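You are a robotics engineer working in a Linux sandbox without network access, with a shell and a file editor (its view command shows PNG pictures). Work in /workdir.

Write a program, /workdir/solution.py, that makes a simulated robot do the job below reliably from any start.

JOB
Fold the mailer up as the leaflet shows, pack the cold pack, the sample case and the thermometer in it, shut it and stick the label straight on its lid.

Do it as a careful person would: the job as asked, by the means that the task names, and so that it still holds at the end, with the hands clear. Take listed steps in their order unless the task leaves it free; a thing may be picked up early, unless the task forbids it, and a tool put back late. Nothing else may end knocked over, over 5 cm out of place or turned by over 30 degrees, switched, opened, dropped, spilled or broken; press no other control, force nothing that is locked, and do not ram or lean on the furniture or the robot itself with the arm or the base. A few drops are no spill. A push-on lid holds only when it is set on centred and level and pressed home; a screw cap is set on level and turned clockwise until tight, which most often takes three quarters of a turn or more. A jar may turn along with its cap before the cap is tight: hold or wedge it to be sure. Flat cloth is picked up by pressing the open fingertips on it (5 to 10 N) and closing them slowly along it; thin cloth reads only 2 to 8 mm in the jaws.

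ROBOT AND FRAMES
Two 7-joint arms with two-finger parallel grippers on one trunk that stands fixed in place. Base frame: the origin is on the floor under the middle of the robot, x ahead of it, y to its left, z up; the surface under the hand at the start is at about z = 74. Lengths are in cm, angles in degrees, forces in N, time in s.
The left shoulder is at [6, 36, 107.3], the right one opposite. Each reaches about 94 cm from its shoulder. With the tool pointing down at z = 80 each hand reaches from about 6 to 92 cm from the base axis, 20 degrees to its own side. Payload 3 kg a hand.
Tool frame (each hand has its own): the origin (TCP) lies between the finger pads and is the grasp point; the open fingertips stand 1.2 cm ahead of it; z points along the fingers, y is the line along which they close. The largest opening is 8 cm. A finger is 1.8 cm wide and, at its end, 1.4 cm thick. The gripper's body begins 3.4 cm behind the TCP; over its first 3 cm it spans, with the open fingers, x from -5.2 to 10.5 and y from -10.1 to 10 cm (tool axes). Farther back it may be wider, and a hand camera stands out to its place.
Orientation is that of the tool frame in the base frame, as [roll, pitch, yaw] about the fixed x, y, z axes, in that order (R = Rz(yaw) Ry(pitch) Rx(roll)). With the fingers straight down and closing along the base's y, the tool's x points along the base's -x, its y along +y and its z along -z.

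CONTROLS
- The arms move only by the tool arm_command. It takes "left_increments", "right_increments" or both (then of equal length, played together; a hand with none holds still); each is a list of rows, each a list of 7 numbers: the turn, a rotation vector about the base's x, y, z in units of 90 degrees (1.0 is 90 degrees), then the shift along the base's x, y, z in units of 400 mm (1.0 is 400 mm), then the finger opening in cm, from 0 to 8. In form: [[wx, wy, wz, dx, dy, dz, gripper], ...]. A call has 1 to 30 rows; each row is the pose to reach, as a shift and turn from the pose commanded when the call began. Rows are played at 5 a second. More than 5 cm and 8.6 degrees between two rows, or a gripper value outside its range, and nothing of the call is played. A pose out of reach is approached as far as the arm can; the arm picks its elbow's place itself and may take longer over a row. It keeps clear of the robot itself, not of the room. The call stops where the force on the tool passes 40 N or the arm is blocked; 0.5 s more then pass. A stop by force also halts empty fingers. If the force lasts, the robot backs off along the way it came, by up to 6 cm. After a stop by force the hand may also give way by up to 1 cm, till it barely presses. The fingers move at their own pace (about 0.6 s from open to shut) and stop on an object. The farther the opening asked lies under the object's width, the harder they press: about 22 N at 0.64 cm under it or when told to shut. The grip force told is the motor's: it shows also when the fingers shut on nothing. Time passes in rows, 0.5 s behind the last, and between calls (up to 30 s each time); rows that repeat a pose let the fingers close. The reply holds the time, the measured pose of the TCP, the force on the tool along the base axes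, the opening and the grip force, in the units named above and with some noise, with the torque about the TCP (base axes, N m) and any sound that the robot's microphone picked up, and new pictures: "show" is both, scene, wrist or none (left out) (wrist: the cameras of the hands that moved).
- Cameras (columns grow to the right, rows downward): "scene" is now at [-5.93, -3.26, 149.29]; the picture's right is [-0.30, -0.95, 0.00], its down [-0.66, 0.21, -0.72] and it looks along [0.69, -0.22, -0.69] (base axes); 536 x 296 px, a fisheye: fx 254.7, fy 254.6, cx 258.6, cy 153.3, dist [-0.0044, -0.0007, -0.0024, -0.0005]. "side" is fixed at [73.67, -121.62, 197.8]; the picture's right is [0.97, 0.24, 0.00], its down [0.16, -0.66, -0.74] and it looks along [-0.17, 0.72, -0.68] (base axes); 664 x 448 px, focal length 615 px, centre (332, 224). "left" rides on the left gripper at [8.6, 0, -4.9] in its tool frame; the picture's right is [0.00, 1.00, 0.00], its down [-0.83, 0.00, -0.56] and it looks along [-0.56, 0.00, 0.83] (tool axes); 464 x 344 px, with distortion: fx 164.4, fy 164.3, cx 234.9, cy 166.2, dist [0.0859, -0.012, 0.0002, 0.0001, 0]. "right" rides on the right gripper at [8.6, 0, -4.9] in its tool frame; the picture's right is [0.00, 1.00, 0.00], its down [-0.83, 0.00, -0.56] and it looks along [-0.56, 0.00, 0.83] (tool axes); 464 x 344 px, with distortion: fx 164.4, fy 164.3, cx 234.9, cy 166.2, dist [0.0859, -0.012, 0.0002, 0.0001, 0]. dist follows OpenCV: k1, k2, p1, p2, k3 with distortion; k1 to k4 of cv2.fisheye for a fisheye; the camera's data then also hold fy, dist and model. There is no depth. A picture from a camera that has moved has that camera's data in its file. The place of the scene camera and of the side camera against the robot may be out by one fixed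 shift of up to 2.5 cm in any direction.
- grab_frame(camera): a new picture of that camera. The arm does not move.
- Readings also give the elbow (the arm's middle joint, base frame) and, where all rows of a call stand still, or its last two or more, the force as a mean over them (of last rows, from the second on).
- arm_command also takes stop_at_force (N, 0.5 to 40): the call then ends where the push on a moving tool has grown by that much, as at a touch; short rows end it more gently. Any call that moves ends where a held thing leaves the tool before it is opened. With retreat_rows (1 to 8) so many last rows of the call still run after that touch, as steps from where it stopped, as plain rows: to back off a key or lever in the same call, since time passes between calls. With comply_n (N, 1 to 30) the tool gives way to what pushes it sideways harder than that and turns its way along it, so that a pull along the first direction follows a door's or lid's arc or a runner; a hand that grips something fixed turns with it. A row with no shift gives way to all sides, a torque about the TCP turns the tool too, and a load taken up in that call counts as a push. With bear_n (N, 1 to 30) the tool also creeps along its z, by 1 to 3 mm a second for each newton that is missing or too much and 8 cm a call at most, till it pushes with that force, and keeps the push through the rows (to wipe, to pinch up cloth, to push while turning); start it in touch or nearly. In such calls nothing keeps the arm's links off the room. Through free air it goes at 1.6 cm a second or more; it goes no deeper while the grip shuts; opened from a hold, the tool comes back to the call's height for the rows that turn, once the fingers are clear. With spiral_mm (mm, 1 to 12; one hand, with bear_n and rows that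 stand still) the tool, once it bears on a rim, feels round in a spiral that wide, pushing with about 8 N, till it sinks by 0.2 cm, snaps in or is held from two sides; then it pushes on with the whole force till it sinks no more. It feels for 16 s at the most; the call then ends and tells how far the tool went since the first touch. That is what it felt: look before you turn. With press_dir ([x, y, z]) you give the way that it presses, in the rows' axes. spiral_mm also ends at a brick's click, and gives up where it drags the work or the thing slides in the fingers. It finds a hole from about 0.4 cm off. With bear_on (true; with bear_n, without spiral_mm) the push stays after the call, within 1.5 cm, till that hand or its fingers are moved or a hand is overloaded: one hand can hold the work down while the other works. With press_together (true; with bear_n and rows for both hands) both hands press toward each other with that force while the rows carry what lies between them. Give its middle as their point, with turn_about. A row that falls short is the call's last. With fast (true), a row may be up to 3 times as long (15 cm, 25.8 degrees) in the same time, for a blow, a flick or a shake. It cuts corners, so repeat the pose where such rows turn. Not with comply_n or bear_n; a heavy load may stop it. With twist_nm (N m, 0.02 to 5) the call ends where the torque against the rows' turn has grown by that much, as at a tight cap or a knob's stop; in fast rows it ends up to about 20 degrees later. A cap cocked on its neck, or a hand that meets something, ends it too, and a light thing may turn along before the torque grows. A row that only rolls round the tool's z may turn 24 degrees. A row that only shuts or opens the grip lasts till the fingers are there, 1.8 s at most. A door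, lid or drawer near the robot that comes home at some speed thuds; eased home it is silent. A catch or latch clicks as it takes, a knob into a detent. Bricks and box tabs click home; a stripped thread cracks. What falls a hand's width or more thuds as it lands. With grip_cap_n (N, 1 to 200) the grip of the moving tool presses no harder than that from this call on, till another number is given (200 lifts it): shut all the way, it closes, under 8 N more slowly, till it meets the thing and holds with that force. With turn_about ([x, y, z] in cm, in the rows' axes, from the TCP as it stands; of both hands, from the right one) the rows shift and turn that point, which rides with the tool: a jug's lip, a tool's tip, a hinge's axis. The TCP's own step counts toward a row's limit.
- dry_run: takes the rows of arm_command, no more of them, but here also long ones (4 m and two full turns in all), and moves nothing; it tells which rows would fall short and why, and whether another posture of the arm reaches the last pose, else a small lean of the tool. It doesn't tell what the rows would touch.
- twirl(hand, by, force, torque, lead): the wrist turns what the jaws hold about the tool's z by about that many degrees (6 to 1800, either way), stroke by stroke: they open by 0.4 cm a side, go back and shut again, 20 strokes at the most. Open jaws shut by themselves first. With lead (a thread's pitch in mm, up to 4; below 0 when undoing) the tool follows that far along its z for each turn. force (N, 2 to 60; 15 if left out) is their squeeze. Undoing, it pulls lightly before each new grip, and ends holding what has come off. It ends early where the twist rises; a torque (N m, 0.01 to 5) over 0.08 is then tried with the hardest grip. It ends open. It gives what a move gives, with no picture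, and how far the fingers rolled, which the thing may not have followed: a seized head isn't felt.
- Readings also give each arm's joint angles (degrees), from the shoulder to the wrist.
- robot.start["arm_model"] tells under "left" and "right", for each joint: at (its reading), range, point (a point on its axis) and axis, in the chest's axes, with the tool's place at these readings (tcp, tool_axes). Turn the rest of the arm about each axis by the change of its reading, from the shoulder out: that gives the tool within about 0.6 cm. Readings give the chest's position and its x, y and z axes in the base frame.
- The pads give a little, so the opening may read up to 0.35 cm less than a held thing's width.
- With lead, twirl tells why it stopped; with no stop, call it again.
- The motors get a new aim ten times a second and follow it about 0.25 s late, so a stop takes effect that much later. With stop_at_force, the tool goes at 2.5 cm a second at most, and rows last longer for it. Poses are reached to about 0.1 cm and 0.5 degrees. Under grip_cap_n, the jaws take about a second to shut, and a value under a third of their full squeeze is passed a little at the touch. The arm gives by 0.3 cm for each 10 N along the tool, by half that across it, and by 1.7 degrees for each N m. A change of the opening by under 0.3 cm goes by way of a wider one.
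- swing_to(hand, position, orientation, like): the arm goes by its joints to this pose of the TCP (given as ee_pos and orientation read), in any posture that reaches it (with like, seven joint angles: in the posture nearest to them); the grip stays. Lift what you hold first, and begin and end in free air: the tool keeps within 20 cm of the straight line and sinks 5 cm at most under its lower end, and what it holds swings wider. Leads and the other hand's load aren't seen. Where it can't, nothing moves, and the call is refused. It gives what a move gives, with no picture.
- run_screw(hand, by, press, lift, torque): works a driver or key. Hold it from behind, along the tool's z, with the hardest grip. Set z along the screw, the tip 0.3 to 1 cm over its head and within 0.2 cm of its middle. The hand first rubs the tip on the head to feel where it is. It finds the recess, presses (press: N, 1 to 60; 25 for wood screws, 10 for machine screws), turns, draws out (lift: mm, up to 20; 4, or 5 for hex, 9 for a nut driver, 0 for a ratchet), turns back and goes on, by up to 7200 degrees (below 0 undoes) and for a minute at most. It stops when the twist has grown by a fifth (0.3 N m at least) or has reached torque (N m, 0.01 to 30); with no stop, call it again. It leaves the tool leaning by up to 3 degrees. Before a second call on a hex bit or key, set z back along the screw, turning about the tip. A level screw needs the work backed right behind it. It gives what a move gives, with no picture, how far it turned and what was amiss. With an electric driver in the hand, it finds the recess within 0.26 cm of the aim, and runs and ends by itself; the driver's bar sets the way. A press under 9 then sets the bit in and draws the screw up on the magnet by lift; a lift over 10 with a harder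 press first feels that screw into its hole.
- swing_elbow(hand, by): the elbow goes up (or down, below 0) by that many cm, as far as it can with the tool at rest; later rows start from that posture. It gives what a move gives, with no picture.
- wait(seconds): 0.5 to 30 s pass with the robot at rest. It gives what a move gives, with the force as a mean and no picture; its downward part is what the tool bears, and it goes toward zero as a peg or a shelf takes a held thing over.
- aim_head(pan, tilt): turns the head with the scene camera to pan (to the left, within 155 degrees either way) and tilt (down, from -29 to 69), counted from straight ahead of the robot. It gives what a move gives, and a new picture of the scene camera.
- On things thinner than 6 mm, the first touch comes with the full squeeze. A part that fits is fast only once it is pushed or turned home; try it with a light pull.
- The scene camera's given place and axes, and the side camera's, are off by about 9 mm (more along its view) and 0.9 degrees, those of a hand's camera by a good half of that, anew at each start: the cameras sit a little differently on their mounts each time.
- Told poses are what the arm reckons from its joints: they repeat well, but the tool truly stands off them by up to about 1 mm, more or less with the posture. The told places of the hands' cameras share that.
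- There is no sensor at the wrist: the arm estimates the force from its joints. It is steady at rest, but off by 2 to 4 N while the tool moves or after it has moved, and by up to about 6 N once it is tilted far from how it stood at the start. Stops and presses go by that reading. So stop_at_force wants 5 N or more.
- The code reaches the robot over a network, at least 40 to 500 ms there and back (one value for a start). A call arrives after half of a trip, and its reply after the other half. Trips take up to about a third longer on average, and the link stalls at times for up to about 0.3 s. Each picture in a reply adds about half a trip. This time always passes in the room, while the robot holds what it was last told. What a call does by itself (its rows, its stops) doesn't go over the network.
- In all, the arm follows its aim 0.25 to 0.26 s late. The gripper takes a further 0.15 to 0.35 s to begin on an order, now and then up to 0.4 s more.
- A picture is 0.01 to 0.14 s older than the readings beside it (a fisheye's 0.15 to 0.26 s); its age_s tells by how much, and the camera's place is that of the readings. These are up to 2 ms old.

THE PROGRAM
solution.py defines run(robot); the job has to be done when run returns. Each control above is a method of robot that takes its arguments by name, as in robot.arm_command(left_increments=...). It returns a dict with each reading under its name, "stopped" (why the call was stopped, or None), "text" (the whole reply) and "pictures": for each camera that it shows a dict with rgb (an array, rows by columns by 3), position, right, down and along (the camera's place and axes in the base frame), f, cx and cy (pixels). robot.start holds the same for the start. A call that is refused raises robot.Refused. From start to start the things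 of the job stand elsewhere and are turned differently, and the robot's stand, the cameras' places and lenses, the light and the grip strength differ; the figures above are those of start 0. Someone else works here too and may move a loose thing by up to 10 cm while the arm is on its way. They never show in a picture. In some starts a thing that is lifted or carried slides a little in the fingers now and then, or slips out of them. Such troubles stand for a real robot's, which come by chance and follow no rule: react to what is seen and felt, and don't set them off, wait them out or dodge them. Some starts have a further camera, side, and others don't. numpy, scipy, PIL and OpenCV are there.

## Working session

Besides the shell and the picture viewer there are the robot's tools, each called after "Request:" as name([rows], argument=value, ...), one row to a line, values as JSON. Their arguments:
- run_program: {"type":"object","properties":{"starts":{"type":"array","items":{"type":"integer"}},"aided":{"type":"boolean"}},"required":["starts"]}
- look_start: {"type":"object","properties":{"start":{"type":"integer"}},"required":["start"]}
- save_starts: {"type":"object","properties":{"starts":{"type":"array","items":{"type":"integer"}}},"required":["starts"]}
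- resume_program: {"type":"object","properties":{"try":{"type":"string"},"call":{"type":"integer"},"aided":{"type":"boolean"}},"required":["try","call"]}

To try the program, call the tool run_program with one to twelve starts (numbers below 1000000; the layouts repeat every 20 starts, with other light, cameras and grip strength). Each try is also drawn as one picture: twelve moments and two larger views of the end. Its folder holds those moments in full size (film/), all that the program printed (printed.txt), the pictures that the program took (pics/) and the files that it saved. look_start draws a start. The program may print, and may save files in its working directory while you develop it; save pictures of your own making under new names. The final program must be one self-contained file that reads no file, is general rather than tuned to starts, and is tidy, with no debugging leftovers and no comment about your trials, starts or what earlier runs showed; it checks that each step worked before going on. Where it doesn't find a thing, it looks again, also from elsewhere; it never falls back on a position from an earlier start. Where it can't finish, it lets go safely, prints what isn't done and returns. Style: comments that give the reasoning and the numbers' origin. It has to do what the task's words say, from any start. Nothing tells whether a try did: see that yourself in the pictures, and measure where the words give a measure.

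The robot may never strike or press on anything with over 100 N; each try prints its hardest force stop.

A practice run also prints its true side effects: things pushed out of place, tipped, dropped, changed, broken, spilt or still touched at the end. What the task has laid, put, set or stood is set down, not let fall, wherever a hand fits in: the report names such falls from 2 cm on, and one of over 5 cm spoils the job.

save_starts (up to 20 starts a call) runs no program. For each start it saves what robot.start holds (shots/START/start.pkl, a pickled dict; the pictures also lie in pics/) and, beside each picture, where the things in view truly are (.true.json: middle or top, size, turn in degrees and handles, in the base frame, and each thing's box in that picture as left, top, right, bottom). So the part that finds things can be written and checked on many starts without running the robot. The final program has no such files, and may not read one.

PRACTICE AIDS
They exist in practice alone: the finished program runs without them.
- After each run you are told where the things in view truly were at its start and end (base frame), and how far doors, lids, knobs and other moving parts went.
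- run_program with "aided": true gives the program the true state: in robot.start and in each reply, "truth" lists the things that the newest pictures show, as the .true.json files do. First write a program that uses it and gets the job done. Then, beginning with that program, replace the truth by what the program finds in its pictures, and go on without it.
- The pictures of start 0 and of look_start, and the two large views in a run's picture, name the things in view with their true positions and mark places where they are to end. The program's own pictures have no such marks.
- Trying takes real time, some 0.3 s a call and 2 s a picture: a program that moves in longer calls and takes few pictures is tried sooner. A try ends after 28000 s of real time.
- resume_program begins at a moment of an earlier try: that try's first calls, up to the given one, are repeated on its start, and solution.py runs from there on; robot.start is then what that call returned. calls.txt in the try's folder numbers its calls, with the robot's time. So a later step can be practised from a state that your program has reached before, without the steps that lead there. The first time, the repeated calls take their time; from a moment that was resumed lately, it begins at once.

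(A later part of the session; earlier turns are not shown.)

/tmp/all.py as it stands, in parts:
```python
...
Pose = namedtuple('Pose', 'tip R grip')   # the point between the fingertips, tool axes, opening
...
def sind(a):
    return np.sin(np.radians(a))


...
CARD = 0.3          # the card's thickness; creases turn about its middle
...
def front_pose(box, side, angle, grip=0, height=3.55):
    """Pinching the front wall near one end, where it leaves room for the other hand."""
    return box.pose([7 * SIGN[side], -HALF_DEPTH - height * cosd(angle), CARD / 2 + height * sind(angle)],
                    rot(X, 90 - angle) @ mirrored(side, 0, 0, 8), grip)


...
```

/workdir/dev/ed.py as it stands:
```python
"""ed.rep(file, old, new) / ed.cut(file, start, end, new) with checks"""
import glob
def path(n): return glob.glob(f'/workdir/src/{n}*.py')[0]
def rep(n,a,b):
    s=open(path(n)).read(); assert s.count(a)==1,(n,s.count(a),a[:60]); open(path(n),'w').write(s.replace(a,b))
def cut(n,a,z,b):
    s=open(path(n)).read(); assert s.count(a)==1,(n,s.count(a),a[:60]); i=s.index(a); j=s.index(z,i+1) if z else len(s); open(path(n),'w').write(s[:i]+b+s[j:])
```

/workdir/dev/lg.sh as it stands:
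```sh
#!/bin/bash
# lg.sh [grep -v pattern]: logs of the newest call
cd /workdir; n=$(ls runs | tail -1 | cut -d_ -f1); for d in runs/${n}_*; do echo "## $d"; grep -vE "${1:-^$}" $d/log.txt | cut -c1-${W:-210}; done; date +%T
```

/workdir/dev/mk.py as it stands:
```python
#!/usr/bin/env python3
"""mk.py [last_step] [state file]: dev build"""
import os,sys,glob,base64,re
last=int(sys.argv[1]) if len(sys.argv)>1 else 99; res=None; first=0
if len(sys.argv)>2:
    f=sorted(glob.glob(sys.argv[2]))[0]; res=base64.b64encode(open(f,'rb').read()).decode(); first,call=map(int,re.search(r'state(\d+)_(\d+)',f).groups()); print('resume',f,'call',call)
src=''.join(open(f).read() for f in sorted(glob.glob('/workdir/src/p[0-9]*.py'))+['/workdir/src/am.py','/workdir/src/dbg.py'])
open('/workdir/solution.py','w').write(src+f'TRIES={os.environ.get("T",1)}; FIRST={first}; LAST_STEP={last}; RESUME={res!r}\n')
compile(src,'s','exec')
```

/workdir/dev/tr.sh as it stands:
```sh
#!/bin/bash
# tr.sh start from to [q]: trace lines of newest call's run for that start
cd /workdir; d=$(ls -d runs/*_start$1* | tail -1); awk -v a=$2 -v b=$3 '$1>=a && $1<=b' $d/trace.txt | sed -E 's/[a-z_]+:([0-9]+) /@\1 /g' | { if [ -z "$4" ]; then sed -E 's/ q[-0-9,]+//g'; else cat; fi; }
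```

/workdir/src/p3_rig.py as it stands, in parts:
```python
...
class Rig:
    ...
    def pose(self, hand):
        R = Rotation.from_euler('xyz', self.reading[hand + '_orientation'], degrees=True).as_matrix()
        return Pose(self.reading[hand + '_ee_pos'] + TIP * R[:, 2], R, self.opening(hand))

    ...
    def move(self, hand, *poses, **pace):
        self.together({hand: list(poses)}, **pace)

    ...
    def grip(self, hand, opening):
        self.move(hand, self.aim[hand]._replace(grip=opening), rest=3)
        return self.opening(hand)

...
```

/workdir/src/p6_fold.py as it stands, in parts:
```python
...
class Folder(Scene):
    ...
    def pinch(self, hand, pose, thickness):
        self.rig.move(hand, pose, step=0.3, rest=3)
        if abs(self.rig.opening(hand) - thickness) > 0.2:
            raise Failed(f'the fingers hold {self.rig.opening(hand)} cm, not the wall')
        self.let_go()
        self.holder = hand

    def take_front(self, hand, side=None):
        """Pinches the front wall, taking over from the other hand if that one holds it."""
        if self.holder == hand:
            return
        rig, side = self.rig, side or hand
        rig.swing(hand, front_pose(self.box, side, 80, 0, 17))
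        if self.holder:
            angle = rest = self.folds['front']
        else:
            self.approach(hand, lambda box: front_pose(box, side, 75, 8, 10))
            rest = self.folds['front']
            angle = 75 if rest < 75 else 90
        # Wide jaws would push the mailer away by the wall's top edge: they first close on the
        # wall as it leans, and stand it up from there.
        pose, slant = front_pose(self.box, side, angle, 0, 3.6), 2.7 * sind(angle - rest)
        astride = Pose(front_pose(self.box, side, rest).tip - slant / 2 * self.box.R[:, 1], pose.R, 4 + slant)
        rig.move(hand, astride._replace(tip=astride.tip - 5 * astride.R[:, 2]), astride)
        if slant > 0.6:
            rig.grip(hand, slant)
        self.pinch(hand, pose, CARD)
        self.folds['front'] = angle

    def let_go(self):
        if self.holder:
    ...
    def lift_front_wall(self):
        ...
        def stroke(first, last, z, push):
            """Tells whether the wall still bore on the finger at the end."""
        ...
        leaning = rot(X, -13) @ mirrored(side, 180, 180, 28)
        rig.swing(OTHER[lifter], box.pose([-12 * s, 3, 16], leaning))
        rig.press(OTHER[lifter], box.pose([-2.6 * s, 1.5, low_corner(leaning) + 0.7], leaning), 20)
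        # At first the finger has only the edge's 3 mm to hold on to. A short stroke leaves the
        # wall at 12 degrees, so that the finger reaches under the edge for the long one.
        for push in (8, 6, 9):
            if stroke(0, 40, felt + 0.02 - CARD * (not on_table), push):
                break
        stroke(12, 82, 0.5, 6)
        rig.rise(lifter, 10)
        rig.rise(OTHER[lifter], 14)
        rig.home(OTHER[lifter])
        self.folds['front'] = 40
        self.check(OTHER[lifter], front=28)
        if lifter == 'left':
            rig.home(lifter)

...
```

```bash
cd /workdir; tail -5 runs/049_start24/log.txt; dev/tr.sh 24 35 45;  dev/tr.sh 29 47 70 | cut -c1-90; dev/tr.sh 29 80 110 | sed 's/@[0-9]* @/@/'
```

```text
  table 25.5 75.5 53.5 23.0 label 57.4,-37.9,280.4 mount -0.5,0.7,0.1,0.1,-0.1,0.3 0.1,0.4,-0.7,0.2,-0.5,0.0
== 1 make room for the blank call 34 t=57
  k11 item 0.81 42,27,-36 err 0.2,0.1,-0.5
FAIL Failed('the thermometer is not in the fingers') make_way:1315 pick:1299 feel_item:1304
  truth [38.1, -4.2, 74.1] -112.0
35 @1268 @1276 l:44.97,30.98,102.21 f-1,3,-0 o8.01 r:45.02,-31.04,102.22 f-2,1,0 o8.01
36 @1268 @1277 l:44.97,30.98,102.21 f-1,2,-0 o8.01 r:45.02,-31.04,102.21 f-2,1,0 o8.01
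37 @1294 @1270 l:42.09,27.08,91.15 f1,1,1 o8.01 r:45.06,-30.99,102.22 f-2,-0,0 o8.01
38 @1294 @1271 l:42.07,27.06,84.75 f0,2,1 o8.01 r:44.97,-30.99,102.20 f-1,-1,2 o8.01
40 @1315 @1297 l:42.14,27.41,75.72 f-0,2,1 o5.0 r:44.96,-30.98,102.21 f0,-1,1 o8.01
41 @1315 @1298 l:42.13,27.42,75.72 f-1,1,1 o0.0 r:44.97,-30.98,102.20 f-0,-1,2 o8.01
47 @1083 l:53.14,0.46,76.43 f0,1,1 o0.0 r:37.31,-6.46,75.51 f-0,1,0 o0.0
48 @1083 l:53.10,0.43,76.09 f-0,1,3 o0.0 r:37.30,-6.46,75.51 f-0,1,-0 o0.0
49 @1083 l:53.09,0.46,75.96 f-2,2,8 o0.0 r:37.30,-6.46,75.51 f-0,0,0 o0.0
50 @1083 l:53.10,0.46,75.88 f-2,2,15 o0.0 r:37.29,-6.46,75.52 f-0,0,0 o0.0
51 @1083 l:53.09,0.47,75.86 f1,-1,20 o0.0 r:37.28,-6.47,75.52 f-0,1,1 o0.0
52 @1087 l:53.09,0.47,75.86 f0,-0,21 o0.0 r:37.34,-6.39,75.27 f0,1,0 o0.0
53 @1087 l:53.09,0.47,75.86 f1,-1,20 o0.0 r:38.00,-6.32,75.25 f-1,2,0 o0.0
54 @1087 l:53.09,0.47,75.86 f1,-1,20 o0.0 r:38.04,-6.33,75.25 f-4,2,-1 o0.0
55 @1087 l:53.13,0.50,75.86 f1,0,21 o0.0 r:38.14,-6.37,75.25 f-7,-0,1 o0.0
56 @1087 l:53.15,0.50,75.86 f2,-0,20 o0.0 r:38.19,-6.39,75.24 f-7,-0,1 o0.0
57 @1087 l:53.19,0.50,75.84 f2,0,20 o0.0 r:38.25,-6.38,75.24 f-11,-3,2 o0.0
58 @1087 l:53.32,0.54,75.81 f5,0,18 o0.0 r:39.78,-6.42,79.10 f-8,-3,0 o0.0
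59 @1087 l:53.32,0.54,75.81 f5,0,18 o0.0 r:37.14,-6.45,76.26 f1,1,-1 o0.0
60 @1089 l:53.32,0.54,75.81 f4,1,18 o0.0 r:37.36,-6.42,75.72 f-1,0,2 o0.0
61 @1089 l:53.32,0.54,75.81 f4,0,18 o0.0 r:37.99,-6.38,75.69 f-2,1,0 o0.0
62 @1089 l:53.31,0.54,75.81 f4,1,18 o0.0 r:38.19,-6.32,75.70 f-0,0,1 o0.0
63 @1089 l:53.31,0.54,75.81 f4,1,18 o0.0 r:38.31,-6.40,75.69 f0,0,-0 o0.0
64 @1089 l:53.31,0.54,75.81 f4,1,18 o0.0 r:38.47,-6.28,75.76 f-1,0,-0 o0.0
65 @1089 l:53.31,0.54,75.81 f4,0,18 o0.0 r:38.52,-6.29,75.76 f-3,1,0 o0.0
66 @1089 l:53.31,0.54,75.81 f4,0,18 o0.0 r:38.58,-6.28,75.74 f-7,2,1 o0.0
67 @1089 l:53.31,0.54,75.81 f4,1,17 o0.0 r:38.66,-6.30,75.73 f-10,-1,1 o0.0
68 @1089 l:53.37,0.54,75.81 f5,1,18 o0.0 r:43.31,-5.99,80.46 f-5,1,4 o0.0
69 @1089 l:53.36,0.54,75.81 f5,1,18 o0.0 r:43.95,-5.97,80.51 f-6,3,2 o0.0
70 @1089 l:53.36,0.54,75.81 f5,1,18 o0.0 r:37.18,-6.53,76.72 f-0,1,1 o0.0
80 @960 l:46.38,16.49,99.18 f0,1,1 o8.01 r:43.48,-10.96,84.95 f-0,2,2 o7.98
81 @937 l:46.39,16.49,99.18 f0,2,1 o8.01 r:43.48,-10.95,84.95 f0,2,2 o7.98
83 @989 l:46.38,16.50,99.18 f0,2,0 o8.01 r:42.44,-11.03,77.50 f1,1,1 o5.6
84 @991 l:46.40,16.51,99.18 f-0,2,0 o8.01 r:42.46,-11.01,77.55 f-1,-1,3 o1.68
85 @967 l:46.37,16.51,99.19 f-0,2,1 o8.01 r:45.13,-10.63,79.55 f-5,-1,19 o0.28
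86 @1013 l:44.94,31.26,102.17 f2,0,2 o8.01 r:45.20,-10.64,79.57 f-1,-1,15 o0.28
87 @1013 l:45.02,30.97,102.20 f1,-0,-1 o8.01 r:45.21,-10.64,79.56 f-4,0,18 o0.28
88 @1015 l:45.10,30.93,102.20 f1,-0,-1 o8.01 r:40.59,-10.19,79.52 f2,-4,19 o0.32
89 @937 l:42.54,16.01,99.11 f0,1,1 o8.01 r:40.52,-10.10,79.49 f-1,2,17 o0.32
91 @1108 l:65.18,1.49,76.42 f0,2,0 o0.0 r:40.50,-10.08,79.50 f1,1,18 o0.32
92 @1108 l:65.19,1.50,76.00 f-2,0,2 o0.0 r:40.56,-10.04,79.54 f1,2,2 o0.28
93 @1108 l:65.16,1.49,75.96 f0,1,4 o0.0 r:40.54,-10.06,79.55 f1,2,2 o0.28
94 @1108 l:65.16,1.44,75.89 f-3,2,8 o0.0 r:40.54,-10.04,79.56 f2,1,2 o0.28
95 @1108 l:65.15,1.43,75.87 f0,-0,9 o0.0 r:40.53,-10.02,79.57 f4,-0,2 o0.28
96 @1114 l:65.32,1.47,75.87 f5,0,8 o0.0 r:51.94,-10.29,91.97 f-8,-1,12 o0.32
97 @1115 l:64.96,1.41,80.03 f-0,-0,1 o0.0 r:52.14,-10.25,91.43 f-2,0,-0 o0.28
98 @1116 l:67.16,25.54,90.02 f1,1,2 o0.0 r:52.17,-10.24,91.44 f-0,-0,-2 o0.28
99 @1117 l:67.15,25.52,90.01 f-1,2,1 o0.0 r:66.03,-10.12,87.52 f-2,1,12 o1.5
100 @1118 l:67.15,25.48,90.08 f1,1,2 o0.0 r:54.16,-10.15,91.68 f-0,0,0 o0.0
101 @1118 l:67.21,25.55,89.98 f-1,0,0 o0.0 r:40.47,-10.33,78.73 f-2,1,1 o0.0
102 @1003 l:67.21,25.56,89.98 f-1,1,1 o0.0 r:43.24,-10.20,78.57 f-3,0,3 o0.0
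103 @1003 l:67.23,25.54,89.96 f-0,1,1 o0.0 r:40.96,-10.25,78.72 f0,-0,0 o0.0
104 @1121 l:48.16,25.60,94.89 f0,1,0 o0.0 r:40.93,-10.24,78.69 f0,2,1 o0.0
105 @937 l:42.56,16.04,99.07 f0,1,2 o8.01 r:40.91,-10.23,78.70 f0,1,1 o0.0
```

```bash
cd /workdir/dev; export PYTHONPATH=.; cat > /tmp/e.py <<'EOF'
from ed import *
cut('p6','''        # Wide jaws would push''','''        self.folds['front'] = angle

    def let_go''','''        pose = front_pose(self.box, side, angle, 0, 3.6)

        def astride(slope, play, back=0):
            slant = 2.7 * sind(angle - slope)   # 2.7 cm of the wall lie aslant in the jaws
            tip = front_pose(self.box, side, slope, 0, 3.6).tip - slant / 2 * self.box.R[:, 1]
            return Pose(tip - back * pose.R[:, 2], pose.R, abs(slant) + play)
        # Wide jaws would push the mailer away by the wall's top edge: they first close loosely
        # on the wall as it leans, and stand it up from there.
        rig.move(hand, astride(rest, 4, 5), astride(rest, 4))
        rig.grip(hand, astride(rest, 0.6).grip)
        rig.move(hand, *[astride(slope, 0.7) for slope in np.linspace(rest, angle, 4)], step=0.3)
        self.pinch(hand, pose, CARD)
''')
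rep('p6','stroke(12, 82, 0.5, 6)','stroke(12, 88, 0.5, 6)')
EOF
python3 /tmp/e.py; cd ..; T=1 dev/mk.py 99 'runs/049_start29/state3_*'
```

```text
resume runs/049_start29/state3_76.pkl call 76
```

Request:
resume_program(try="049_start29", call=76, aided=true)

```text
start 29: the program ran to its end; ended at 171 s after 14 calls; force stops 0; side effects: send box front is still touched; picture: runs/050_start29/film.png
truly, at the start (base frame, cm): mailer middle [51.7, -2.6, 74.1], turned -85.0 degrees; cold pack middle [73.6, 22.5, 74.9], turned -68.0 degrees; mailer inside top [52.1, -2.6, 74.3], turned -85.0 degrees; sample case middle [61.6, 32.2, 75.0], turned -71.0 degrees; thermometer middle [43.3, 40.1, 74.8], turned -149.0 degrees; label middle [49.9, -40.9, 81.5], turned -92.0 degrees; mailer right back ear middle [62.2, -14.6, 74.1], turned to 0.0 degrees (shut 90.0, open 0.0); mailer right lid wing middle [71.7, -12.5, 74.1], turned to 0.0 degrees (shut 90.0, open 0.0); mailer back wall middle [61.2, -1.8, 74.1], turned to -0.0 degrees (shut 90.0, open 0.0); mailer right outer wall middle [52.9, -16.1, 74.1], turned to 0.0 degrees (shut 90.0, open 0.0); mailer lid middle [70.6, -1.0, 74.1], turned to 0.0 degrees (shut 90.0, open 0.0); mailer right wall top middle [53.2, -19.6, 74.1], turned to 0.0 degrees (shut 90.0, open 0.0); mailer right inner wall middle [53.5, -23.0, 74.1], turned to 0.0 degrees (shut 90.0, open 0.0); mailer left inner wall middle [49.9, 17.7, 74.1], turned to 0.0 degrees (shut 90.0, open 0.0); mailer tuck flap middle [79.6, -0.2, 74.1], turned to -0.0 degrees (shut 90.0, open 0.0); mailer left wall top middle [50.2, 14.3, 74.1], turned to 0.0 degrees (shut 90.0, open 0.0)
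truly, at the end (base frame, cm): mailer middle [54.6, -2.2, 74.2], turned -82.0 degrees; cold pack middle [73.6, 22.5, 74.9], turned -68.0 degrees; mailer inside top [55.0, -2.2, 74.3], turned -82.0 degrees; sample case middle [61.6, 32.2, 75.0], turned -71.0 degrees; thermometer middle [43.3, 40.1, 74.8], turned -149.0 degrees; label middle [49.9, -40.9, 81.5], turned -92.0 degrees; mailer right front ear middle [47.8, -16.1, 76.3], turned to -0.0 degrees (shut 90.0, open 0.0); mailer front wall middle [46.1, -3.4, 76.4], turned to 45.9 degrees (shut 90.0, open 0.0); mailer right outer wall middle [56.4, -15.6, 74.2], turned to 0.0 degrees (shut 90.0, open 0.0); mailer right wall top middle [56.8, -19.1, 74.2], turned to 0.0 degrees (shut 90.0, open 0.0); mailer right inner wall middle [57.3, -22.5, 74.2], turned to 0.0 degrees (shut 90.0, open 0.0); mailer left front ear middle [44.4, 9.4, 76.3], turned to 0.0 degrees (shut 90.0, open 0.0); mailer right back ear middle [65.6, -13.7, 74.2], turned to 0.1 degrees (shut 90.0, open 0.0); mailer back wall middle [64.0, -1.0, 74.2], turned to -0.0 degrees (shut 90.0, open 0.0); mailer left outer wall middle [52.8, 11.1, 74.2], turned to 0.0 degrees (shut 90.0, open 0.0); mailer left inner wall middle [51.9, 18.0, 74.2], turned to 0.0 degrees (shut 90.0, open 0.0)
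truly, parts that move: mailer right back ear turns from 90 (shut) to 0 (open) degrees: 0 at the start, 0 to 0.1 on the way, 0.1 at the end; mailer right lid wing turns from 90 (shut) to 0 (open) degrees: 0 at the start, 0 to 0 on the way, 0 at the end; mailer back wall turns from 90 (shut) to 0 (open) degrees: -0 at the start, -0 to -0 on the way, -0 at the end; mailer right outer wall turns from 90 (shut) to 0 (open) degrees: 0 at the start, 0 to 0.1 on the way, 0 at the end; mailer lid turns from 90 (shut) to 0 (open) degrees: 0 at the start, 0 to 0 on the way, -0 at the end; mailer right wall top turns from 90 (shut) to 0 (open) degrees: 0 at the start, 0 to 0 on the way, 0 at the end; mailer right inner wall turns from 90 (shut) to 0 (open) degrees: 0 at the start, 0 to 0 on the way, 0 at the end; mailer left inner wall turns from 90 (shut) to 0 (open) degrees: 0 at the start, 0 to 0 on the way, 0 at the end
```

```bash
cd /workdir; dev/lg.sh 'item|paper'; dev/tr.sh 29 83 110 | sed 's/@[0-9]* @/@/'
```

```text
## runs/050_start29
== 3 fold the back wall call 76 t=148
  k14l 1.00 52,-3,277 err -0.0,-0.2,-0.3 F=38/35
  k15l 1.00 52,-3,277 err -0.0,-0.2,-0.3
FAIL Failed('the fingers hold 0.73 cm, not the wall') fold_back_wall:1110 hold_for:1024 take_front:996 pinch:969
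  truth FW=46 [54.6, -2.2, 74.2] -82.0
16:05:22
83 @993 l:46.37,16.50,99.18 f-0,1,0 o8.01 r:42.39,-11.01,77.54 f1,1,0 o5.6
84 @994 l:46.40,16.50,99.16 f-0,2,-0 o8.01 r:42.41,-11.05,77.50 f-0,-0,2 o2.2
85 @995 l:46.38,16.51,99.16 f0,1,1 o8.01 r:44.98,-10.64,79.03 f-4,2,5 o0.73
86 @967 l:46.38,16.51,99.16 f0,1,2 o8.01 r:44.99,-10.65,79.04 f-4,1,6 o0.73
```

```bash
cd /workdir/dev; export PYTHONPATH=.; cat > /tmp/e.py <<'EOF'
from ed import *
cut('p6','''        pose = front_pose(self.box, side, angle, 0, 3.6)

        def astride''','''        self.folds['front'] = angle

    def let_go''','''        pose = front_pose(self.box, side, angle, 0, 3.6)
        slant = 2.7 * sind(angle - rest)   # 2.7 cm of the wall lie aslant in the jaws
        astride = Pose(front_pose(self.box, side, rest).tip - slant / 2 * self.box.R[:, 1], pose.R, 4 + slant)
        rig.move(hand, astride._replace(tip=astride.tip - 5 * astride.R[:, 2]), astride)
        if slant > 0.7:   # shutting low down on a leaning wall stands it up; then the jaws move up it
            low = max(2, 3.55 * sind(rest))
            rig.grip(hand, slant + 0.6)
            rig.move(hand, front_pose(self.box, side, angle, 0, low), step=0.4, rest=3)
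            rig.grip(hand, 0.65)
            rig.move(hand, pose._replace(grip=0.65), step=0.3)
        self.pinch(hand, pose, CARD)
''')
EOF
python3 /tmp/e.py; cd ..; T=1 dev/mk.py 99 'runs/049_start29/state3_*'
```

```text
resume runs/049_start29/state3_76.pkl call 76
```

Request:
resume_program(try="049_start29", call=76, aided=true)

```text
start 29: the program ran to its end; ended at 167 s after 14 calls; force stops 0; side effects: send box front is still touched; picture: runs/051_start29/film.png
truly, at the start (base frame, cm): mailer middle [51.7, -2.6, 74.1], turned -85.0 degrees; cold pack middle [73.6, 22.5, 74.9], turned -68.0 degrees; mailer inside top [52.1, -2.6, 74.3], turned -85.0 degrees; sample case middle [61.6, 32.2, 75.0], turned -71.0 degrees; thermometer middle [43.3, 40.1, 74.8], turned -149.0 degrees; label middle [49.9, -40.9, 81.5], turned -92.0 degrees; mailer right back ear middle [62.2, -14.6, 74.1], turned to 0.0 degrees (shut 90.0, open 0.0); mailer right lid wing middle [71.7, -12.5, 74.1], turned to 0.0 degrees (shut 90.0, open 0.0); mailer back wall middle [61.2, -1.8, 74.1], turned to -0.0 degrees (shut 90.0, open 0.0); mailer right outer wall middle [52.9, -16.1, 74.1], turned to 0.0 degrees (shut 90.0, open 0.0); mailer lid middle [70.6, -1.0, 74.1], turned to 0.0 degrees (shut 90.0, open 0.0); mailer right wall top middle [53.2, -19.6, 74.1], turned to 0.0 degrees (shut 90.0, open 0.0); mailer right inner wall middle [53.5, -23.0, 74.1], turned to 0.0 degrees (shut 90.0, open 0.0); mailer left inner wall middle [49.9, 17.7, 74.1], turned to 0.0 degrees (shut 90.0, open 0.0); mailer tuck flap middle [79.6, -0.2, 74.1], turned to -0.0 degrees (shut 90.0, open 0.0); mailer left wall top middle [50.2, 14.3, 74.1], turned to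 0.0 degrees (shut 90.0, open 0.0)
truly, at the end (base frame, cm): mailer middle [54.5, -2.1, 74.4], turned -83.0 degrees; cold pack middle [73.6, 22.5, 74.9], turned -68.0 degrees; mailer inside top [54.9, -2.0, 74.5], turned -83.0 degrees; sample case middle [61.6, 32.2, 75.0], turned -71.0 degrees; thermometer middle [43.3, 40.1, 74.8], turned -149.0 degrees; label middle [49.9, -40.9, 81.5], turned -92.0 degrees; mailer right front ear middle [48.0, -15.9, 77.0], turned to -0.0 degrees (shut 90.0, open 0.0); mailer front wall middle [46.3, -3.1, 77.1], turned to 53.7 degrees (shut 90.0, open 0.0); mailer right outer wall middle [56.2, -15.5, 74.4], turned to -0.0 degrees (shut 90.0, open 0.0); mailer right wall top middle [56.6, -18.9, 74.4], turned to -0.0 degrees (shut 90.0, open 0.0); mailer right inner wall middle [57.0, -22.3, 74.3], turned to -0.0 degrees (shut 90.0, open 0.0); mailer left front ear middle [44.8, 9.7, 77.0], turned to 0.0 degrees (shut 90.0, open 0.0); mailer right back ear middle [65.4, -13.7, 74.2], turned to 0.1 degrees (shut 90.0, open 0.0); mailer back wall middle [64.0, -0.9, 74.2], turned to 1.2 degrees (shut 90.0, open 0.0); mailer left outer wall middle [52.8, 11.3, 74.3], turned to -0.0 degrees (shut 90.0, open 0.0); mailer left inner wall middle [51.9, 18.2, 74.3], turned to 0.0 degrees (shut 90.0, open 0.0)
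truly, parts that move: mailer right back ear turns from 90 (shut) to 0 (open) degrees: 0 at the start, 0 to 0.1 on the way, 0.1 at the end; mailer right lid wing turns from 90 (shut) to 0 (open) degrees: 0 at the start, 0 to 0 on the way, 0 at the end; mailer back wall turns from 90 (shut) to 0 (open) degrees: -0 at the start, -0.1 to 1.2 on the way, 1.2 at the end; mailer right outer wall turns from 90 (shut) to 0 (open) degrees: 0 at the start, 0 to 0.2 on the way, -0 at the end; mailer lid turns from 90 (shut) to 0 (open) degrees: 0 at the start, 0 to 0 on the way, 0 at the end; mailer right wall top turns from 90 (shut) to 0 (open) degrees: 0 at the start, 0 to 0 on the way, -0 at the end; mailer right inner wall turns from 90 (shut) to 0 (open) degrees: 0 at the start, 0 to 0 on the way, -0 at the end; mailer left inner wall turns from 90 (shut) to 0 (open) degrees: 0 at the start, 0 to 0 on the way, 0 at the end
```

```bash
cd /workdir; dev/lg.sh 'item|paper'; dev/tr.sh 29 83 110 | sed 's/@[0-9]* @/@/'
```

```text
## runs/051_start29
== 3 fold the back wall call 76 t=148
  k14l 1.00 52,-3,277 err -0.1,-0.2,-0.3 F=38/35
  k15l 1.00 52,-3,277 err -0.1,-0.2,-0.3
   TEXT 86 hold_for:1023 take_front:993 right hand out of reach, approached as far as the arm can: row 1 (row 1: the arm can't take that pose from this posture; short by 0.0 cm and 3.0 degrees)
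FAIL Failed('a pose is out of reach') fold_back_wall:1109 hold_for:1023 take_front:993 grip:525 move:513 together:504
  truth FW=54 [54.5, -2.1, 74.4] -83.0
16:06:37
83 @988 l:46.36,16.49,99.19 f0,1,0 o8.01 r:42.43,-11.05,77.51 f1,1,0 o5.6
84 @991 l:46.41,16.49,99.15 f-0,2,-0 o8.01 r:42.44,-11.04,77.51 f0,-0,2 o2.2
85 @992 l:46.35,16.49,99.17 f0,2,1 o8.01 r:45.34,-10.54,78.45 f-11,-0,24 o0.98
86 @993 l:46.41,16.49,99.15 f1,1,1 o8.01 r:45.77,-10.43,79.45 f-1,1,-1 o0.7
```

```bash
cd /workdir/dev; export PYTHONPATH=.; cat > /tmp/e.py <<'EOF'
from ed import *
cut('p6','''        pose = front_pose(self.box, side, angle, 0, 3.6)
        slant =''','''        self.folds['front'] = angle

    def let_go''','''        pose = front_pose(self.box, side, angle, 0, 3.6)

        def astride(slope, play, back=0):
            slant = 2.7 * sind(angle - slope)   # 2.7 cm of the wall lie aslant in the jaws
            tip = front_pose(self.box, side, slope).tip - slant / 2 * self.box.R[:, 1]
            return Pose(tip - back * pose.R[:, 2], pose.R, abs(slant) + play)
        rig.move(hand, astride(rest, 4, 5), astride(rest, 4))
        if rest < 50:   # a wall that leans so far is caught too high up: crease it more, and grip anew
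            rig.grip(hand, astride(rest, 0).grip)
            rig.move(hand, front_pose(self.box, side, angle, 0, 4.2), step=0.3, rest=2)
            rig.move(hand, *[front_pose(self.box, side, a, 0, 4.2) for a in (95, 115, 95, angle)], turn=4)
            rest = 58
            rig.grip(hand, 1.6)
        rig.move(hand, astride(rest, 0.8), rest=3)
        self.pinch(hand, pose, CARD)
''')
EOF
python3 /tmp/e.py; cd ..; T=1 dev/mk.py 99 'runs/049_start29/state3_*'
```

```text
resume runs/049_start29/state3_76.pkl call 76
```

Request:
resume_program(try="049_start29", call=76, aided=true)

```text
start 29: the program ran to its end; ended at 228 s after 38 calls; force stops 0; side effects: none; picture: runs/052_start29/film.png
truly, at the start (base frame, cm): mailer middle [51.7, -2.6, 74.1], turned -85.0 degrees; cold pack middle [73.6, 22.5, 74.9], turned -68.0 degrees; mailer inside top [52.1, -2.6, 74.3], turned -85.0 degrees; sample case middle [61.6, 32.2, 75.0], turned -71.0 degrees; thermometer middle [43.3, 40.1, 74.8], turned -149.0 degrees; label middle [49.9, -40.9, 81.5], turned -92.0 degrees; mailer right back ear middle [62.2, -14.6, 74.1], turned to 0.0 degrees (shut 90.0, open 0.0); mailer right lid wing middle [71.7, -12.5, 74.1], turned to 0.0 degrees (shut 90.0, open 0.0); mailer back wall middle [61.2, -1.8, 74.1], turned to -0.0 degrees (shut 90.0, open 0.0); mailer right outer wall middle [52.9, -16.1, 74.1], turned to 0.0 degrees (shut 90.0, open 0.0); mailer lid middle [70.6, -1.0, 74.1], turned to 0.0 degrees (shut 90.0, open 0.0); mailer right wall top middle [53.2, -19.6, 74.1], turned to 0.0 degrees (shut 90.0, open 0.0); mailer right inner wall middle [53.5, -23.0, 74.1], turned to 0.0 degrees (shut 90.0, open 0.0); mailer left inner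 wall middle [49.9, 17.7, 74.1], turned to 0.0 degrees (shut 90.0, open 0.0); mailer tuck flap middle [79.6, -0.2, 74.1], turned to -0.0 degrees (shut 90.0, open 0.0); mailer left wall top middle [50.2, 14.3, 74.1], turned to 0.0 degrees (shut 90.0, open 0.0)
truly, at the end (base frame, cm): mailer middle [55.2, -3.1, 75.4], turned -89.0 degrees; cold pack middle [73.6, 22.5, 74.9], turned -68.0 degrees; mailer inside top [55.6, -3.1, 75.5], turned -89.0 degrees; sample case middle [61.6, 32.2, 75.0], turned -71.0 degrees; thermometer middle [43.3, 40.1, 74.8], turned -149.0 degrees; label middle [49.9, -40.9, 81.5], turned -92.0 degrees; mailer right front ear middle [47.7, -16.1, 79.4], turned to -0.0 degrees (shut 90.0, open 0.0); mailer front wall middle [47.4, -3.3, 79.5], turned to 50.8 degrees (shut 90.0, open 0.0); mailer right outer wall middle [55.4, -16.6, 75.5], turned to 0.5 degrees (shut 90.0, open 0.0); mailer right wall top middle [55.5, -20.1, 75.5], turned to -0.0 degrees (shut 90.0, open 0.0); mailer right inner wall middle [55.6, -23.5, 75.5], turned to -0.0 degrees (shut 90.0, open 0.0); mailer left front ear middle [47.2, 9.6, 79.4], turned to 0.0 degrees (shut 90.0, open 0.0); mailer right back ear middle [64.7, -15.8, 74.3], turned to 0.1 degrees (shut 90.0, open 0.0); mailer left outer wall middle [54.9, 10.4, 75.5], turned to 0.1 degrees (shut 90.0, open 0.0); mailer back wall middle [64.6, -2.9, 74.3], turned to 13.5 degrees (shut 90.0, open 0.0); mailer left inner wall middle [54.8, 17.3, 75.5], turned to -0.0 degrees (shut 90.0, open 0.0)
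truly, parts that move: mailer right back ear turns from 90 (shut) to 0 (open) degrees: 0 at the start, 0 to 0.1 on the way, 0.1 at the end; mailer right lid wing turns from 90 (shut) to 0 (open) degrees: 0 at the start, 0 to 0.2 on the way, 0.2 at the end; mailer back wall turns from 90 (shut) to 0 (open) degrees: -0 at the start, -0.1 to 84.7 on the way, 13.5 at the end; mailer right outer wall turns from 90 (shut) to 0 (open) degrees: 0 at the start, 0 to 0.5 on the way, 0.5 at the end; mailer lid turns from 90 (shut) to 0 (open) degrees: 0 at the start, 0 to 2.7 on the way, 2.7 at the end; mailer right wall top turns from 90 (shut) to 0 (open) degrees: 0 at the start, 0 to 0 on the way, -0 at the end; mailer right inner wall turns from 90 (shut) to 0 (open) degrees: 0 at the start, 0 to 0 on the way, -0 at the end; mailer left inner wall turns from 90 (shut) to 0 (open) degrees: 0 at the start, 0 to 0 on the way, -0 at the end
```

```bash
cd /workdir; dev/lg.sh 'item|paper'; dev/tr.sh 29 83 110 | sed 's/@[0-9]* @/@/'
```

```text
## runs/052_start29
== 3 fold the back wall call 76 t=148
  k14l 1.00 52,-3,277 err -0.0,-0.2,-0.3 F=38/35
  k15l 0.99 52,-3,277 err -0.0,-0.2,-0.3
  k16l 1.00 48,-3,-90 err -0.1,-0.1,-0.2 F=74/73
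   TEXT 104 fold_back_wall:1125 stopped in row 7 (right hand): the held thing left the tool; the commanded pose is now the measured one
  k17l 0.91 55,-3,-89 err 0.0,-0.4,-0.5 F=80/51 B=1/14
FAIL Failed('the mailer has slipped in the fingers') fold_back_wall:1130 check:950 watch:944
  truth BW=14 FW=51 L=3 [55.2, -3.1, 75.4] -89.0
16:11:14
83 @991 l:46.37,16.49,99.18 f0,1,0 o8.01 r:42.38,-11.04,77.52 f0,1,0 o5.6
84 @993 l:46.38,16.49,99.17 f-0,2,-0 o8.01 r:42.41,-11.04,77.55 f-0,-0,4 o1.68
85 @994 l:46.37,16.49,99.17 f-0,2,1 o8.01 r:45.02,-10.70,79.61 f-0,1,5 o0.28
86 @995 l:46.37,16.50,99.17 f0,0,1 o8.01 r:45.02,-10.71,79.67 f-0,1,9 o0.28
87 @997 l:46.38,16.49,99.17 f0,-0,0 o8.01 r:45.00,-10.70,79.68 f1,1,0 o1.68
88 @998 l:46.38,16.50,99.17 f0,0,0 o8.01 r:43.76,-10.92,78.30 f1,-1,0 o1.68
89 @967 l:46.37,16.50,99.18 f0,0,1 o8.01 r:45.35,-10.60,79.42 f3,-1,13 o0.28
90 @1020 l:44.85,31.27,102.16 f0,1,1 o8.01 r:45.33,-10.59,79.43 f1,-0,17 o0.28
91 @1020 l:45.03,30.94,102.19 f-0,0,-1 o8.01 r:45.30,-10.57,79.42 f2,-1,14 o0.28
92 @1022 l:45.04,30.92,102.20 f1,0,-1 o8.01 r:40.50,-10.15,79.45 f2,-3,16 o0.28
93 @937 l:42.59,15.90,99.15 f0,0,0 o8.01 r:40.51,-10.09,79.44 f1,-3,16 o0.28
95 @1115 l:65.23,1.49,76.41 f1,1,2 o0.0 r:40.48,-10.06,79.43 f-0,-2,17 o0.28
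96 @1115 l:65.26,1.51,76.01 f0,1,4 o0.0 r:40.48,-10.03,79.43 f1,0,0 o0.28
97 @1115 l:65.22,1.53,75.97 f1,0,5 o0.0 r:40.46,-10.03,79.44 f0,0,1 o0.28
98 @1115 l:65.23,1.51,75.87 f-3,2,9 o0.0 r:40.47,-10.04,79.44 f2,-0,1 o0.28
99 @1115 l:65.22,1.52,75.84 f0,-0,11 o0.0 r:40.46,-10.03,79.44 f3,-1,0 o0.28
100 @1121 l:65.41,1.67,75.84 f5,1,10 o0.0 r:52.03,-10.21,91.99 f-7,-2,13 o0.32
101 @1122 l:65.03,1.57,80.02 f-1,0,1 o0.0 r:52.14,-10.16,91.43 f1,1,-0 o0.28
102 @1123 l:67.08,25.45,90.01 f-0,-0,0 o0.0 r:52.15,-10.20,91.43 f-0,1,1 o0.28
103 @1124 l:67.09,25.53,90.04 f0,1,1 o0.0 r:66.04,-10.07,87.69 f-3,2,16 o1.75
104 @1125 l:67.11,25.52,90.11 f0,1,1 o0.0 r:61.52,-10.18,90.09 f0,0,1 o0.0
105 @1125 l:67.23,25.49,89.99 f0,1,1 o0.0 r:40.40,-10.31,78.68 f-2,-1,1 o0.0
106 @1010 l:67.23,25.50,89.99 f-0,1,1 o0.0 r:43.25,-10.24,78.46 f-2,0,0 o0.0
107 @1010 l:67.25,25.49,89.98 f0,1,1 o0.0 r:40.86,-10.21,78.69 f-0,1,1 o0.0
108 @1128 l:48.11,25.48,94.92 f-1,0,1 o0.0 r:40.88,-10.24,78.67 f0,-1,0 o0.0
109 @937 l:42.55,16.02,98.99 f0,1,2 o7.94 r:40.85,-10.23,78.67 f-1,0,-1 o0.0
```

```bash
cd /workdir/dev; grep -n "def \|^[A-Z]" ops.py | head -40; grep -n -A32 "def back_wall\|def stand\|def bw" ops.py e4.py | head -90
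```

```text
1:OTHER={'left':'right','right':'left'}
2:def ang(g,n): return g.T['mailer '+n]['now']
3:def hold(g,F,h,u,v,A,N=18,top=12):
6:def rise(g,h,z,grip=None):
8:def fw_push(F,th,U,A,h=1.1):
13:def front_wall(g,F,peak=80):
33:def back_wall(g,F):
35:    def P(th,psi,o=0,r=3.6,dz=0):
40:    def go(a,b,k=1): g.move(right=[P(t,psi(t),dz=k*dz(t)) for t in np.linspace(a,b,int(abs(b-a)/5)+2)[1:]]); g.say(b,F); g.look(f'at{b}','right')
44:def overfold(g,F):
50:def grip_front(g,F,h,th=90):
55:def ear(g,F,h,f,wall,peak=150):
60:    def P(t,back=0,dz=0):
ops.py:33:def back_wall(g,F):
ops.py-34-    U=4
ops.py-35-    def P(th,psi,o=0,r=3.6,dz=0):
ops.py-36-        return F.pose([U,6.4-12.8*cosd(th)+r*sind(psi),.15+12.8*sind(th)+r*cosd(psi)-dz],axes(0,90,psi),o)
ops.py-37-    g.move(right=[F.pose([U,-9.5,8],axes(0,90,-15),8),F.pose([U,-8.5,3.6],axes(0,90,-15),8)]); g.move(right=P(0,-15),hold=4); g.say('pinch',F); g.look('pinch','right')
ops.py-38-    AL=hand_axes(180,-25,10); rise(g,'left',4); hold(g,F,'left',-4,17,AL,16,3)
ops.py-39-    psi=lambda t:np.interp(t,[0,30,80,137],[-15,0,0,25]); dz=lambda t:np.interp(t,[0,60,80,110,137],[0,0,.1,.1,.1])
ops.py-40-    def go(a,b,k=1): g.move(right=[P(t,psi(t),dz=k*dz(t)) for t in np.linspace(a,b,int(abs(b-a)/5)+2)[1:]]); g.say(b,F); g.look(f'at{b}','right')
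ops.py-41-    go(0,80); rise(g,'left',5); g.move(left=F.pose([-28,19,15],AL))
ops.py-42-    go(80,140); go(140,0,0)
ops.py-43-    g.move(right=[P(0,a,dz=.15) for a in (-10,-5,0,5,10,15,20,15,10,5,0,-5,-10)]); g.say('held',F); g.look('end','right','side')
ops.py-44-def overfold(g,F):
ops.py-45-    AL=axes(-90,180,15); AR=axes(0,0,10); U=5.5
ops.py-46-    g.move(right=[F.pose([U,-14.6,10],AR),F.pose([U,-14.6,.6],AR)])
ops.py-47-    hold(g,F,'left',-6,2.5,AL); g.say('hold',F)
ops.py-48-    g.move(right=[fw_push(F,t,U,AR) for t in np.arange(15,146,5)],step=.6); g.say('peak',F); g.look('peak','right'); F=g.mailer()
ops.py-49-    g.move(right=[fw_push(F,t,U,AR) for t in np.arange(135,54,-10)]); rise(g,'right',13); rise(g,'left',13); g.look('rest','right')
ops.py-50-def grip_front(g,F,h,th=90):
ops.py-51-    s=1 if h=='right' else -1
ops.py-52-    A=rot([1,0,0],90-th)@axes(90-90*s,90-90*s,12)
ops.py-53-    P=lambda r,o:F.pose([6.5*s,-6.4-r*cosd(th),.15+r*sind(th)],A,o)
ops.py-54-    g.move(**{h:[P(12,5),P(4,5)]}); g.move(**{h:P(4,0)},hold=3); g.move(**{h:P(3.8,0)},step=.1)
ops.py-55-def ear(g,F,h,f,wall,peak=150):
ops.py-56-    s=1 if h=='right' else -1    # f=+1 back ear
ops.py-57-    A=axes(90-135*s,90-135*s,25 if f>0 else 10)
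ops.py-58-    up=np.array([0,f*cosd(wall),sind(wall)]); inn=np.array([0,-f*sind(wall),cosd(wall)]); out=np.array([s,0,0.])
ops.py-59-    pts=np.array([(x,y,-z) for x in(-.875,.875) for y in(-1.4,1.4) for z in(0,1.9)])@A.T
ops.py-60-    def P(t,back=0,dz=0):
ops.py-61-        n=inn*cosd(t)-out*sind(t); d=out*cosd(t)+inn*sind(t)
ops.py-62-        return F.pose(np.array([10*s,6.4*f,.15+dz])+up*3.3+d*4.3-n*((pts@n).max()+.15+back),A)
ops.py-63-    g.move(**{h:[P(0,.7,7),P(0,.7)]} if f<0 else {h:[F.pose([21*s,0,12],A),F.pose([21*s,11,4],A),P(0,.7)]})
ops.py-64-    g.move(**{h:[P(t) for t in np.arange(0,peak+1,10)]},step=.8); g.say('ear',F); g.look('peak',h)
ops.py-65-    g.move(**{h:[P(t) for t in np.arange(peak-10,59,-15)]}); rise(g,h,12); g.look('rest',h)
```

```bash
cd /workdir; grep -l back_wall dev/e*.py; for r in 023 025 026 027; do echo == $r; grep -E "^(pinch|80|140|137|0 |held|at80|at140|at0)" runs/${r}_*/log.txt | cut -c1-260; done; cat dev/e4.py | head -30
```

```text
dev/e10.py
== 023
== 025
== 026
== 027
def front_wall(g,F,peak=100):
    AL=hand_axes(180,-12,22); AR=hand_axes(0,-25,0); U=3.
    g.move(left=[F.pose([-20,0,20],hand_axes(180)),F.pose([-5,3,low(AL)+.9],AL)],right=[F.pose([15,-5,20],hand_axes(0)),F.pose([U,-14.4,low(AR)+.6],AR)])
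    z0=g.touch('right',1.2)-74; print('z0',z0,low(AR))
    g.move(right=F.pose([U,-14.4,z0+.3],AR))
    g.touch('left',1.5,30); g.say('hold',F)
    def P(th,D):
        if th<=90:
            v=-6.4-6.15*cosd(th)-.15*sind(th)+D*np.interp(th,[0,25,60],[1,1.2,0]); z=z0+.04+6.15*sind(th)-1.2*th/90
        else:
            r=5.0; v=-6.4-r*cosd(th)-.15*sind(th); z=.15+r*sind(th)-.15*cosd(th)+low(AR)
        return F.pose([U,v-1.4,z],AR)
    for k in range(3):
        D=.8 if k==0 else .5
        g.trim('right',F.pose([U,-14.4,z0+.04],AR))
        g.move(right=P(0,D),step=.1);g.say('edge',F)
        g.move(right=[P(t,D) for t in np.arange(5,36,5)],step=1); g.look('stroke','right'); F=g.mailer()
        if g.T['mailer front wall']['now']>20: break
        g.move(right=[F.pose([U,-14.6,3.5],AR),F.pose([U,-14.4,z0+.4],AR)])
    g.move(right=[P(t,D) for t in np.arange(40,peak+1,5)],step=1)
    g.move(right=[P(t,0) for t in (90,70,50)]+[F.pose([U,-14,5],AR),F.pose([U,-14,8],AR)]); g.look('rest','right')
def probe(g,F):
    for lean,side,o in [(0,0,0),(0,6,0),(0,12,0),(0,20,0),(0,20,8),(0,30,8),(0,38,8),(15,0,0),(-30,0,0),(-12,22,0)]:
        A=hand_axes(0,lean,side); z=low(A)+o/2*abs(A[2,1])
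        g.move(right=[F.pose([22,14,4.5],A,o),F.pose([22,14,z+.25],A,o)])
        print('probe',lean,side,o,round(g.touch('right',1.5)-74-o/2*abs(A[2,1]),2),round(low(A),2))
        p,R,o=g.cmd['right']; g.move(right=(p+[0,0,2],R,o))
def run(robot):
    g=Rig(robot); F=g.mailer()
    g.move(right=F.pose([22,14,20],hand_axes(0))); probe(g,F)
```

```bash
cd /workdir; for r in 023 025 026 027; do echo == $r; grep -aiE "pinch|80 |140|held|137" runs/${r}_*/log.txt | tail -9 | cut -c1-220; done
```

```text
== 023
  (pinch) l:[-5.06  2.6   0.73] f[-2.8  5.  16.5] o0.0 r:[ 3.97 -7.63  3.64] f[-2.1 -1.5 -1. ] o0.26
[pinch] t=97.4 M [49.1, 1.1, 74.1] -87.0 0 FW=69.9
[at40] t=137.4 M [50.7, 1.1, 78.2] -87.0 39 BW=63.1 FW=50.4
== 025
== 026
  (10) l:-2.82,1.73,0.80 f-2,2,14 o0.0 q29,34,24,-95 r:2.52,-13.61,1.05 f1,-5,-2 o0.0 q2,-4,12,-35
  (pinch) l:-2.80,1.30,0.83 f-3,4,14 o0.0 q29,34,24,-95 r:4.01,-7.31,3.74 f-2,1,2 o0.26 q-19,-41,4,-7
[pinch] t=42.3 M [48.7, 1.3, 74.1] -89.0 0 FW=73.4
  (140) l:-27.93,19.00,14.98 f-2,0,-0 o0.0 q17,20,58,-100 r:4.07,17.91,12.11 f0,2,12 o0.26 q12,2,89,-64
[at140] t=60.6 M [59.9, 1.4, 78.5] -89.0 139 BW=137.5 FW=-23.0 L=1.7 ROW=-2.2
  (held) l:-27.92,19.01,14.96 f-1,2,1 o0.0 q17,20,58,-100 r:3.92,-6.91,3.85 f-1,1,9 o0.26 q-1,-35,10,-16
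== 027
```

```bash
cd /workdir; grep -a -A12 "^\[pinch" runs/026_*/log.txt | cut -c1-160; grep -a -A16 "^\[pinch" runs/023_*/log.txt | cut -c1-160
```

```text
[pinch] t=42.3 M [48.7, 1.3, 74.1] -89.0 0 FW=73.4
  (80) l:-4.10,17.29,0.77 f-1,3,9 o0.0 q19,21,37,-86 r:3.99,4.03,16.40 f2,-4,3 o0.26 q12,-4,43,-53
[at80] t=53.8 M [53.8, 1.4, 80.4] -88.0 77 BW=76.3 FW=15.9
  (140) l:-27.93,19.00,14.98 f-2,0,-0 o0.0 q17,20,58,-100 r:4.07,17.91,12.11 f0,2,12 o0.26 q12,2,89,-64
[at140] t=60.6 M [59.9, 1.4, 78.5] -89.0 139 BW=137.5 FW=-23.0 L=1.7 ROW=-2.2
  (0) l:-27.92,19.02,14.97 f-2,1,0 o0.0 q17,20,58,-100 r:3.94,-7.24,3.78 f-0,-1,6 o0.26 q-15,-46,6,-4
[at0] t=67.5 M [48.8, 1.3, 74.1] -89.0 0 BW=56.4 FW=73.7
  (held) l:-27.92,19.01,14.96 f-1,2,1 o0.0 q17,20,58,-100 r:3.92,-6.91,3.85 f-1,1,9 o0.26 q-1,-35,10,-16
[end] t=71.2 M [48.8, 1.3, 74.1] -89.0 0 BW=56.4 FW=79.1
  (ear) l:-7.71,-3.11,4.02 f-22,11,-2 o0.0 q13,-14,2,-2 r:4.38,-7.47,3.86 f16,-9,12 o0.26 q-2,-37,8,-17
[peak] t=81.6 M [48.4, 1.0, 74.1] -88.0 0 BW=56.6 FW=78.3 LFE=131.3
[rest] t=84.9 M [48.6, 1.3, 74.1] -89.0 0 BW=56.7 FW=79.3 LFE=68.7
   RESYNC left 1.24 None
[pinch] t=97.4 M [49.1, 1.1, 74.1] -87.0 0 FW=69.9
  (hold2) l:[-5.01 18.99  0.81] f[-1.8 -2.5  7.5] o0.0 r:[ 3.96 -7.63  3.66] f[-1.3 -1.1 -0.4] o0.26
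  (at30) l:[-5.01 19.15  0.84] f[-0.6 -0.5  7.9] o0.0 r:[ 4.05 -4.88 10.13] f[ 1.4 -5.3  1.9] o0.26
[at30] t=106.1 M [50.0, 1.1, 77.9] -87.0 23 BW=10.7 FW=68.8 L=12.0
  (at60) l:[-5.09 19.3   0.87] f[-2.   3.1  6.5] o0.0 r:[ 4.15 -0.15 14.93] f[ 2.2 -5.3  3.7] o0.26
[at60] t=109.3 M [52.4, 1.1, 79.9] -87.0 55 BW=51.0 FW=37.0 L=4.4
  (at80) l:[-5.09 19.29  0.87] f[-2.1  4.4  7.8] o0.0 r:[ 4.14  4.14 16.36] f[ 0.8 -3.7  4.2] o0.26
[at80] t=112.0 M [54.5, 1.3, 80.4] -87.0 77 BW=76.7 FW=15.1
  (at100) l:[-27.96  19.04  14.91] f[-2.3  0.5 -0.6] o0.0 r:[ 4.02  9.21 16.53] f[-1.8 -1.5 10.1] o0.26
[at100] t=117.9 M [56.9, 1.5, 80.5] -87.0 96 BW=96.2 FW=4.2
  (at120) l:[-27.97  19.04  14.91] f[-1.2  1.5  0. ] o0.0 r:[ 4.01 14.11 15.11] f[-1.5  3.1 11.2] o0.26
[at120] t=120.7 M [59.1, 1.6, 79.9] -87.0 117 BW=116.6 FW=-8.6
  (at130) l:[-27.96  19.04  14.91] f[-0.9  0.8 -1.2] o0.0 r:[ 4.07 16.15 13.45] f[0.6 1.3 5.5] o0.26
[at130] t=123.1 M [59.7, 1.6, 79.1] -87.0 130 BW=129.5 FW=-17.3
  (at138) l:[-27.97  19.04  14.91] f[-1.9  2.1  1.7] o0.0 r:[ 4.06 17.56 12.23] f[-1.5  1.2  6.6] o0.26
[at138] t=125.3 M [60.2, 1.6, 78.6] -87.0 138 BW=136.4 FW=-21.8 L=1.5 ROW=-1.0
  (at144) l:[-27.97  19.03  14.91] f[-2.1  1.8  1.5] o0.0 r:[ 4.09 18.53 11.64] f[-0.   3.5 14.5] o0.26
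```

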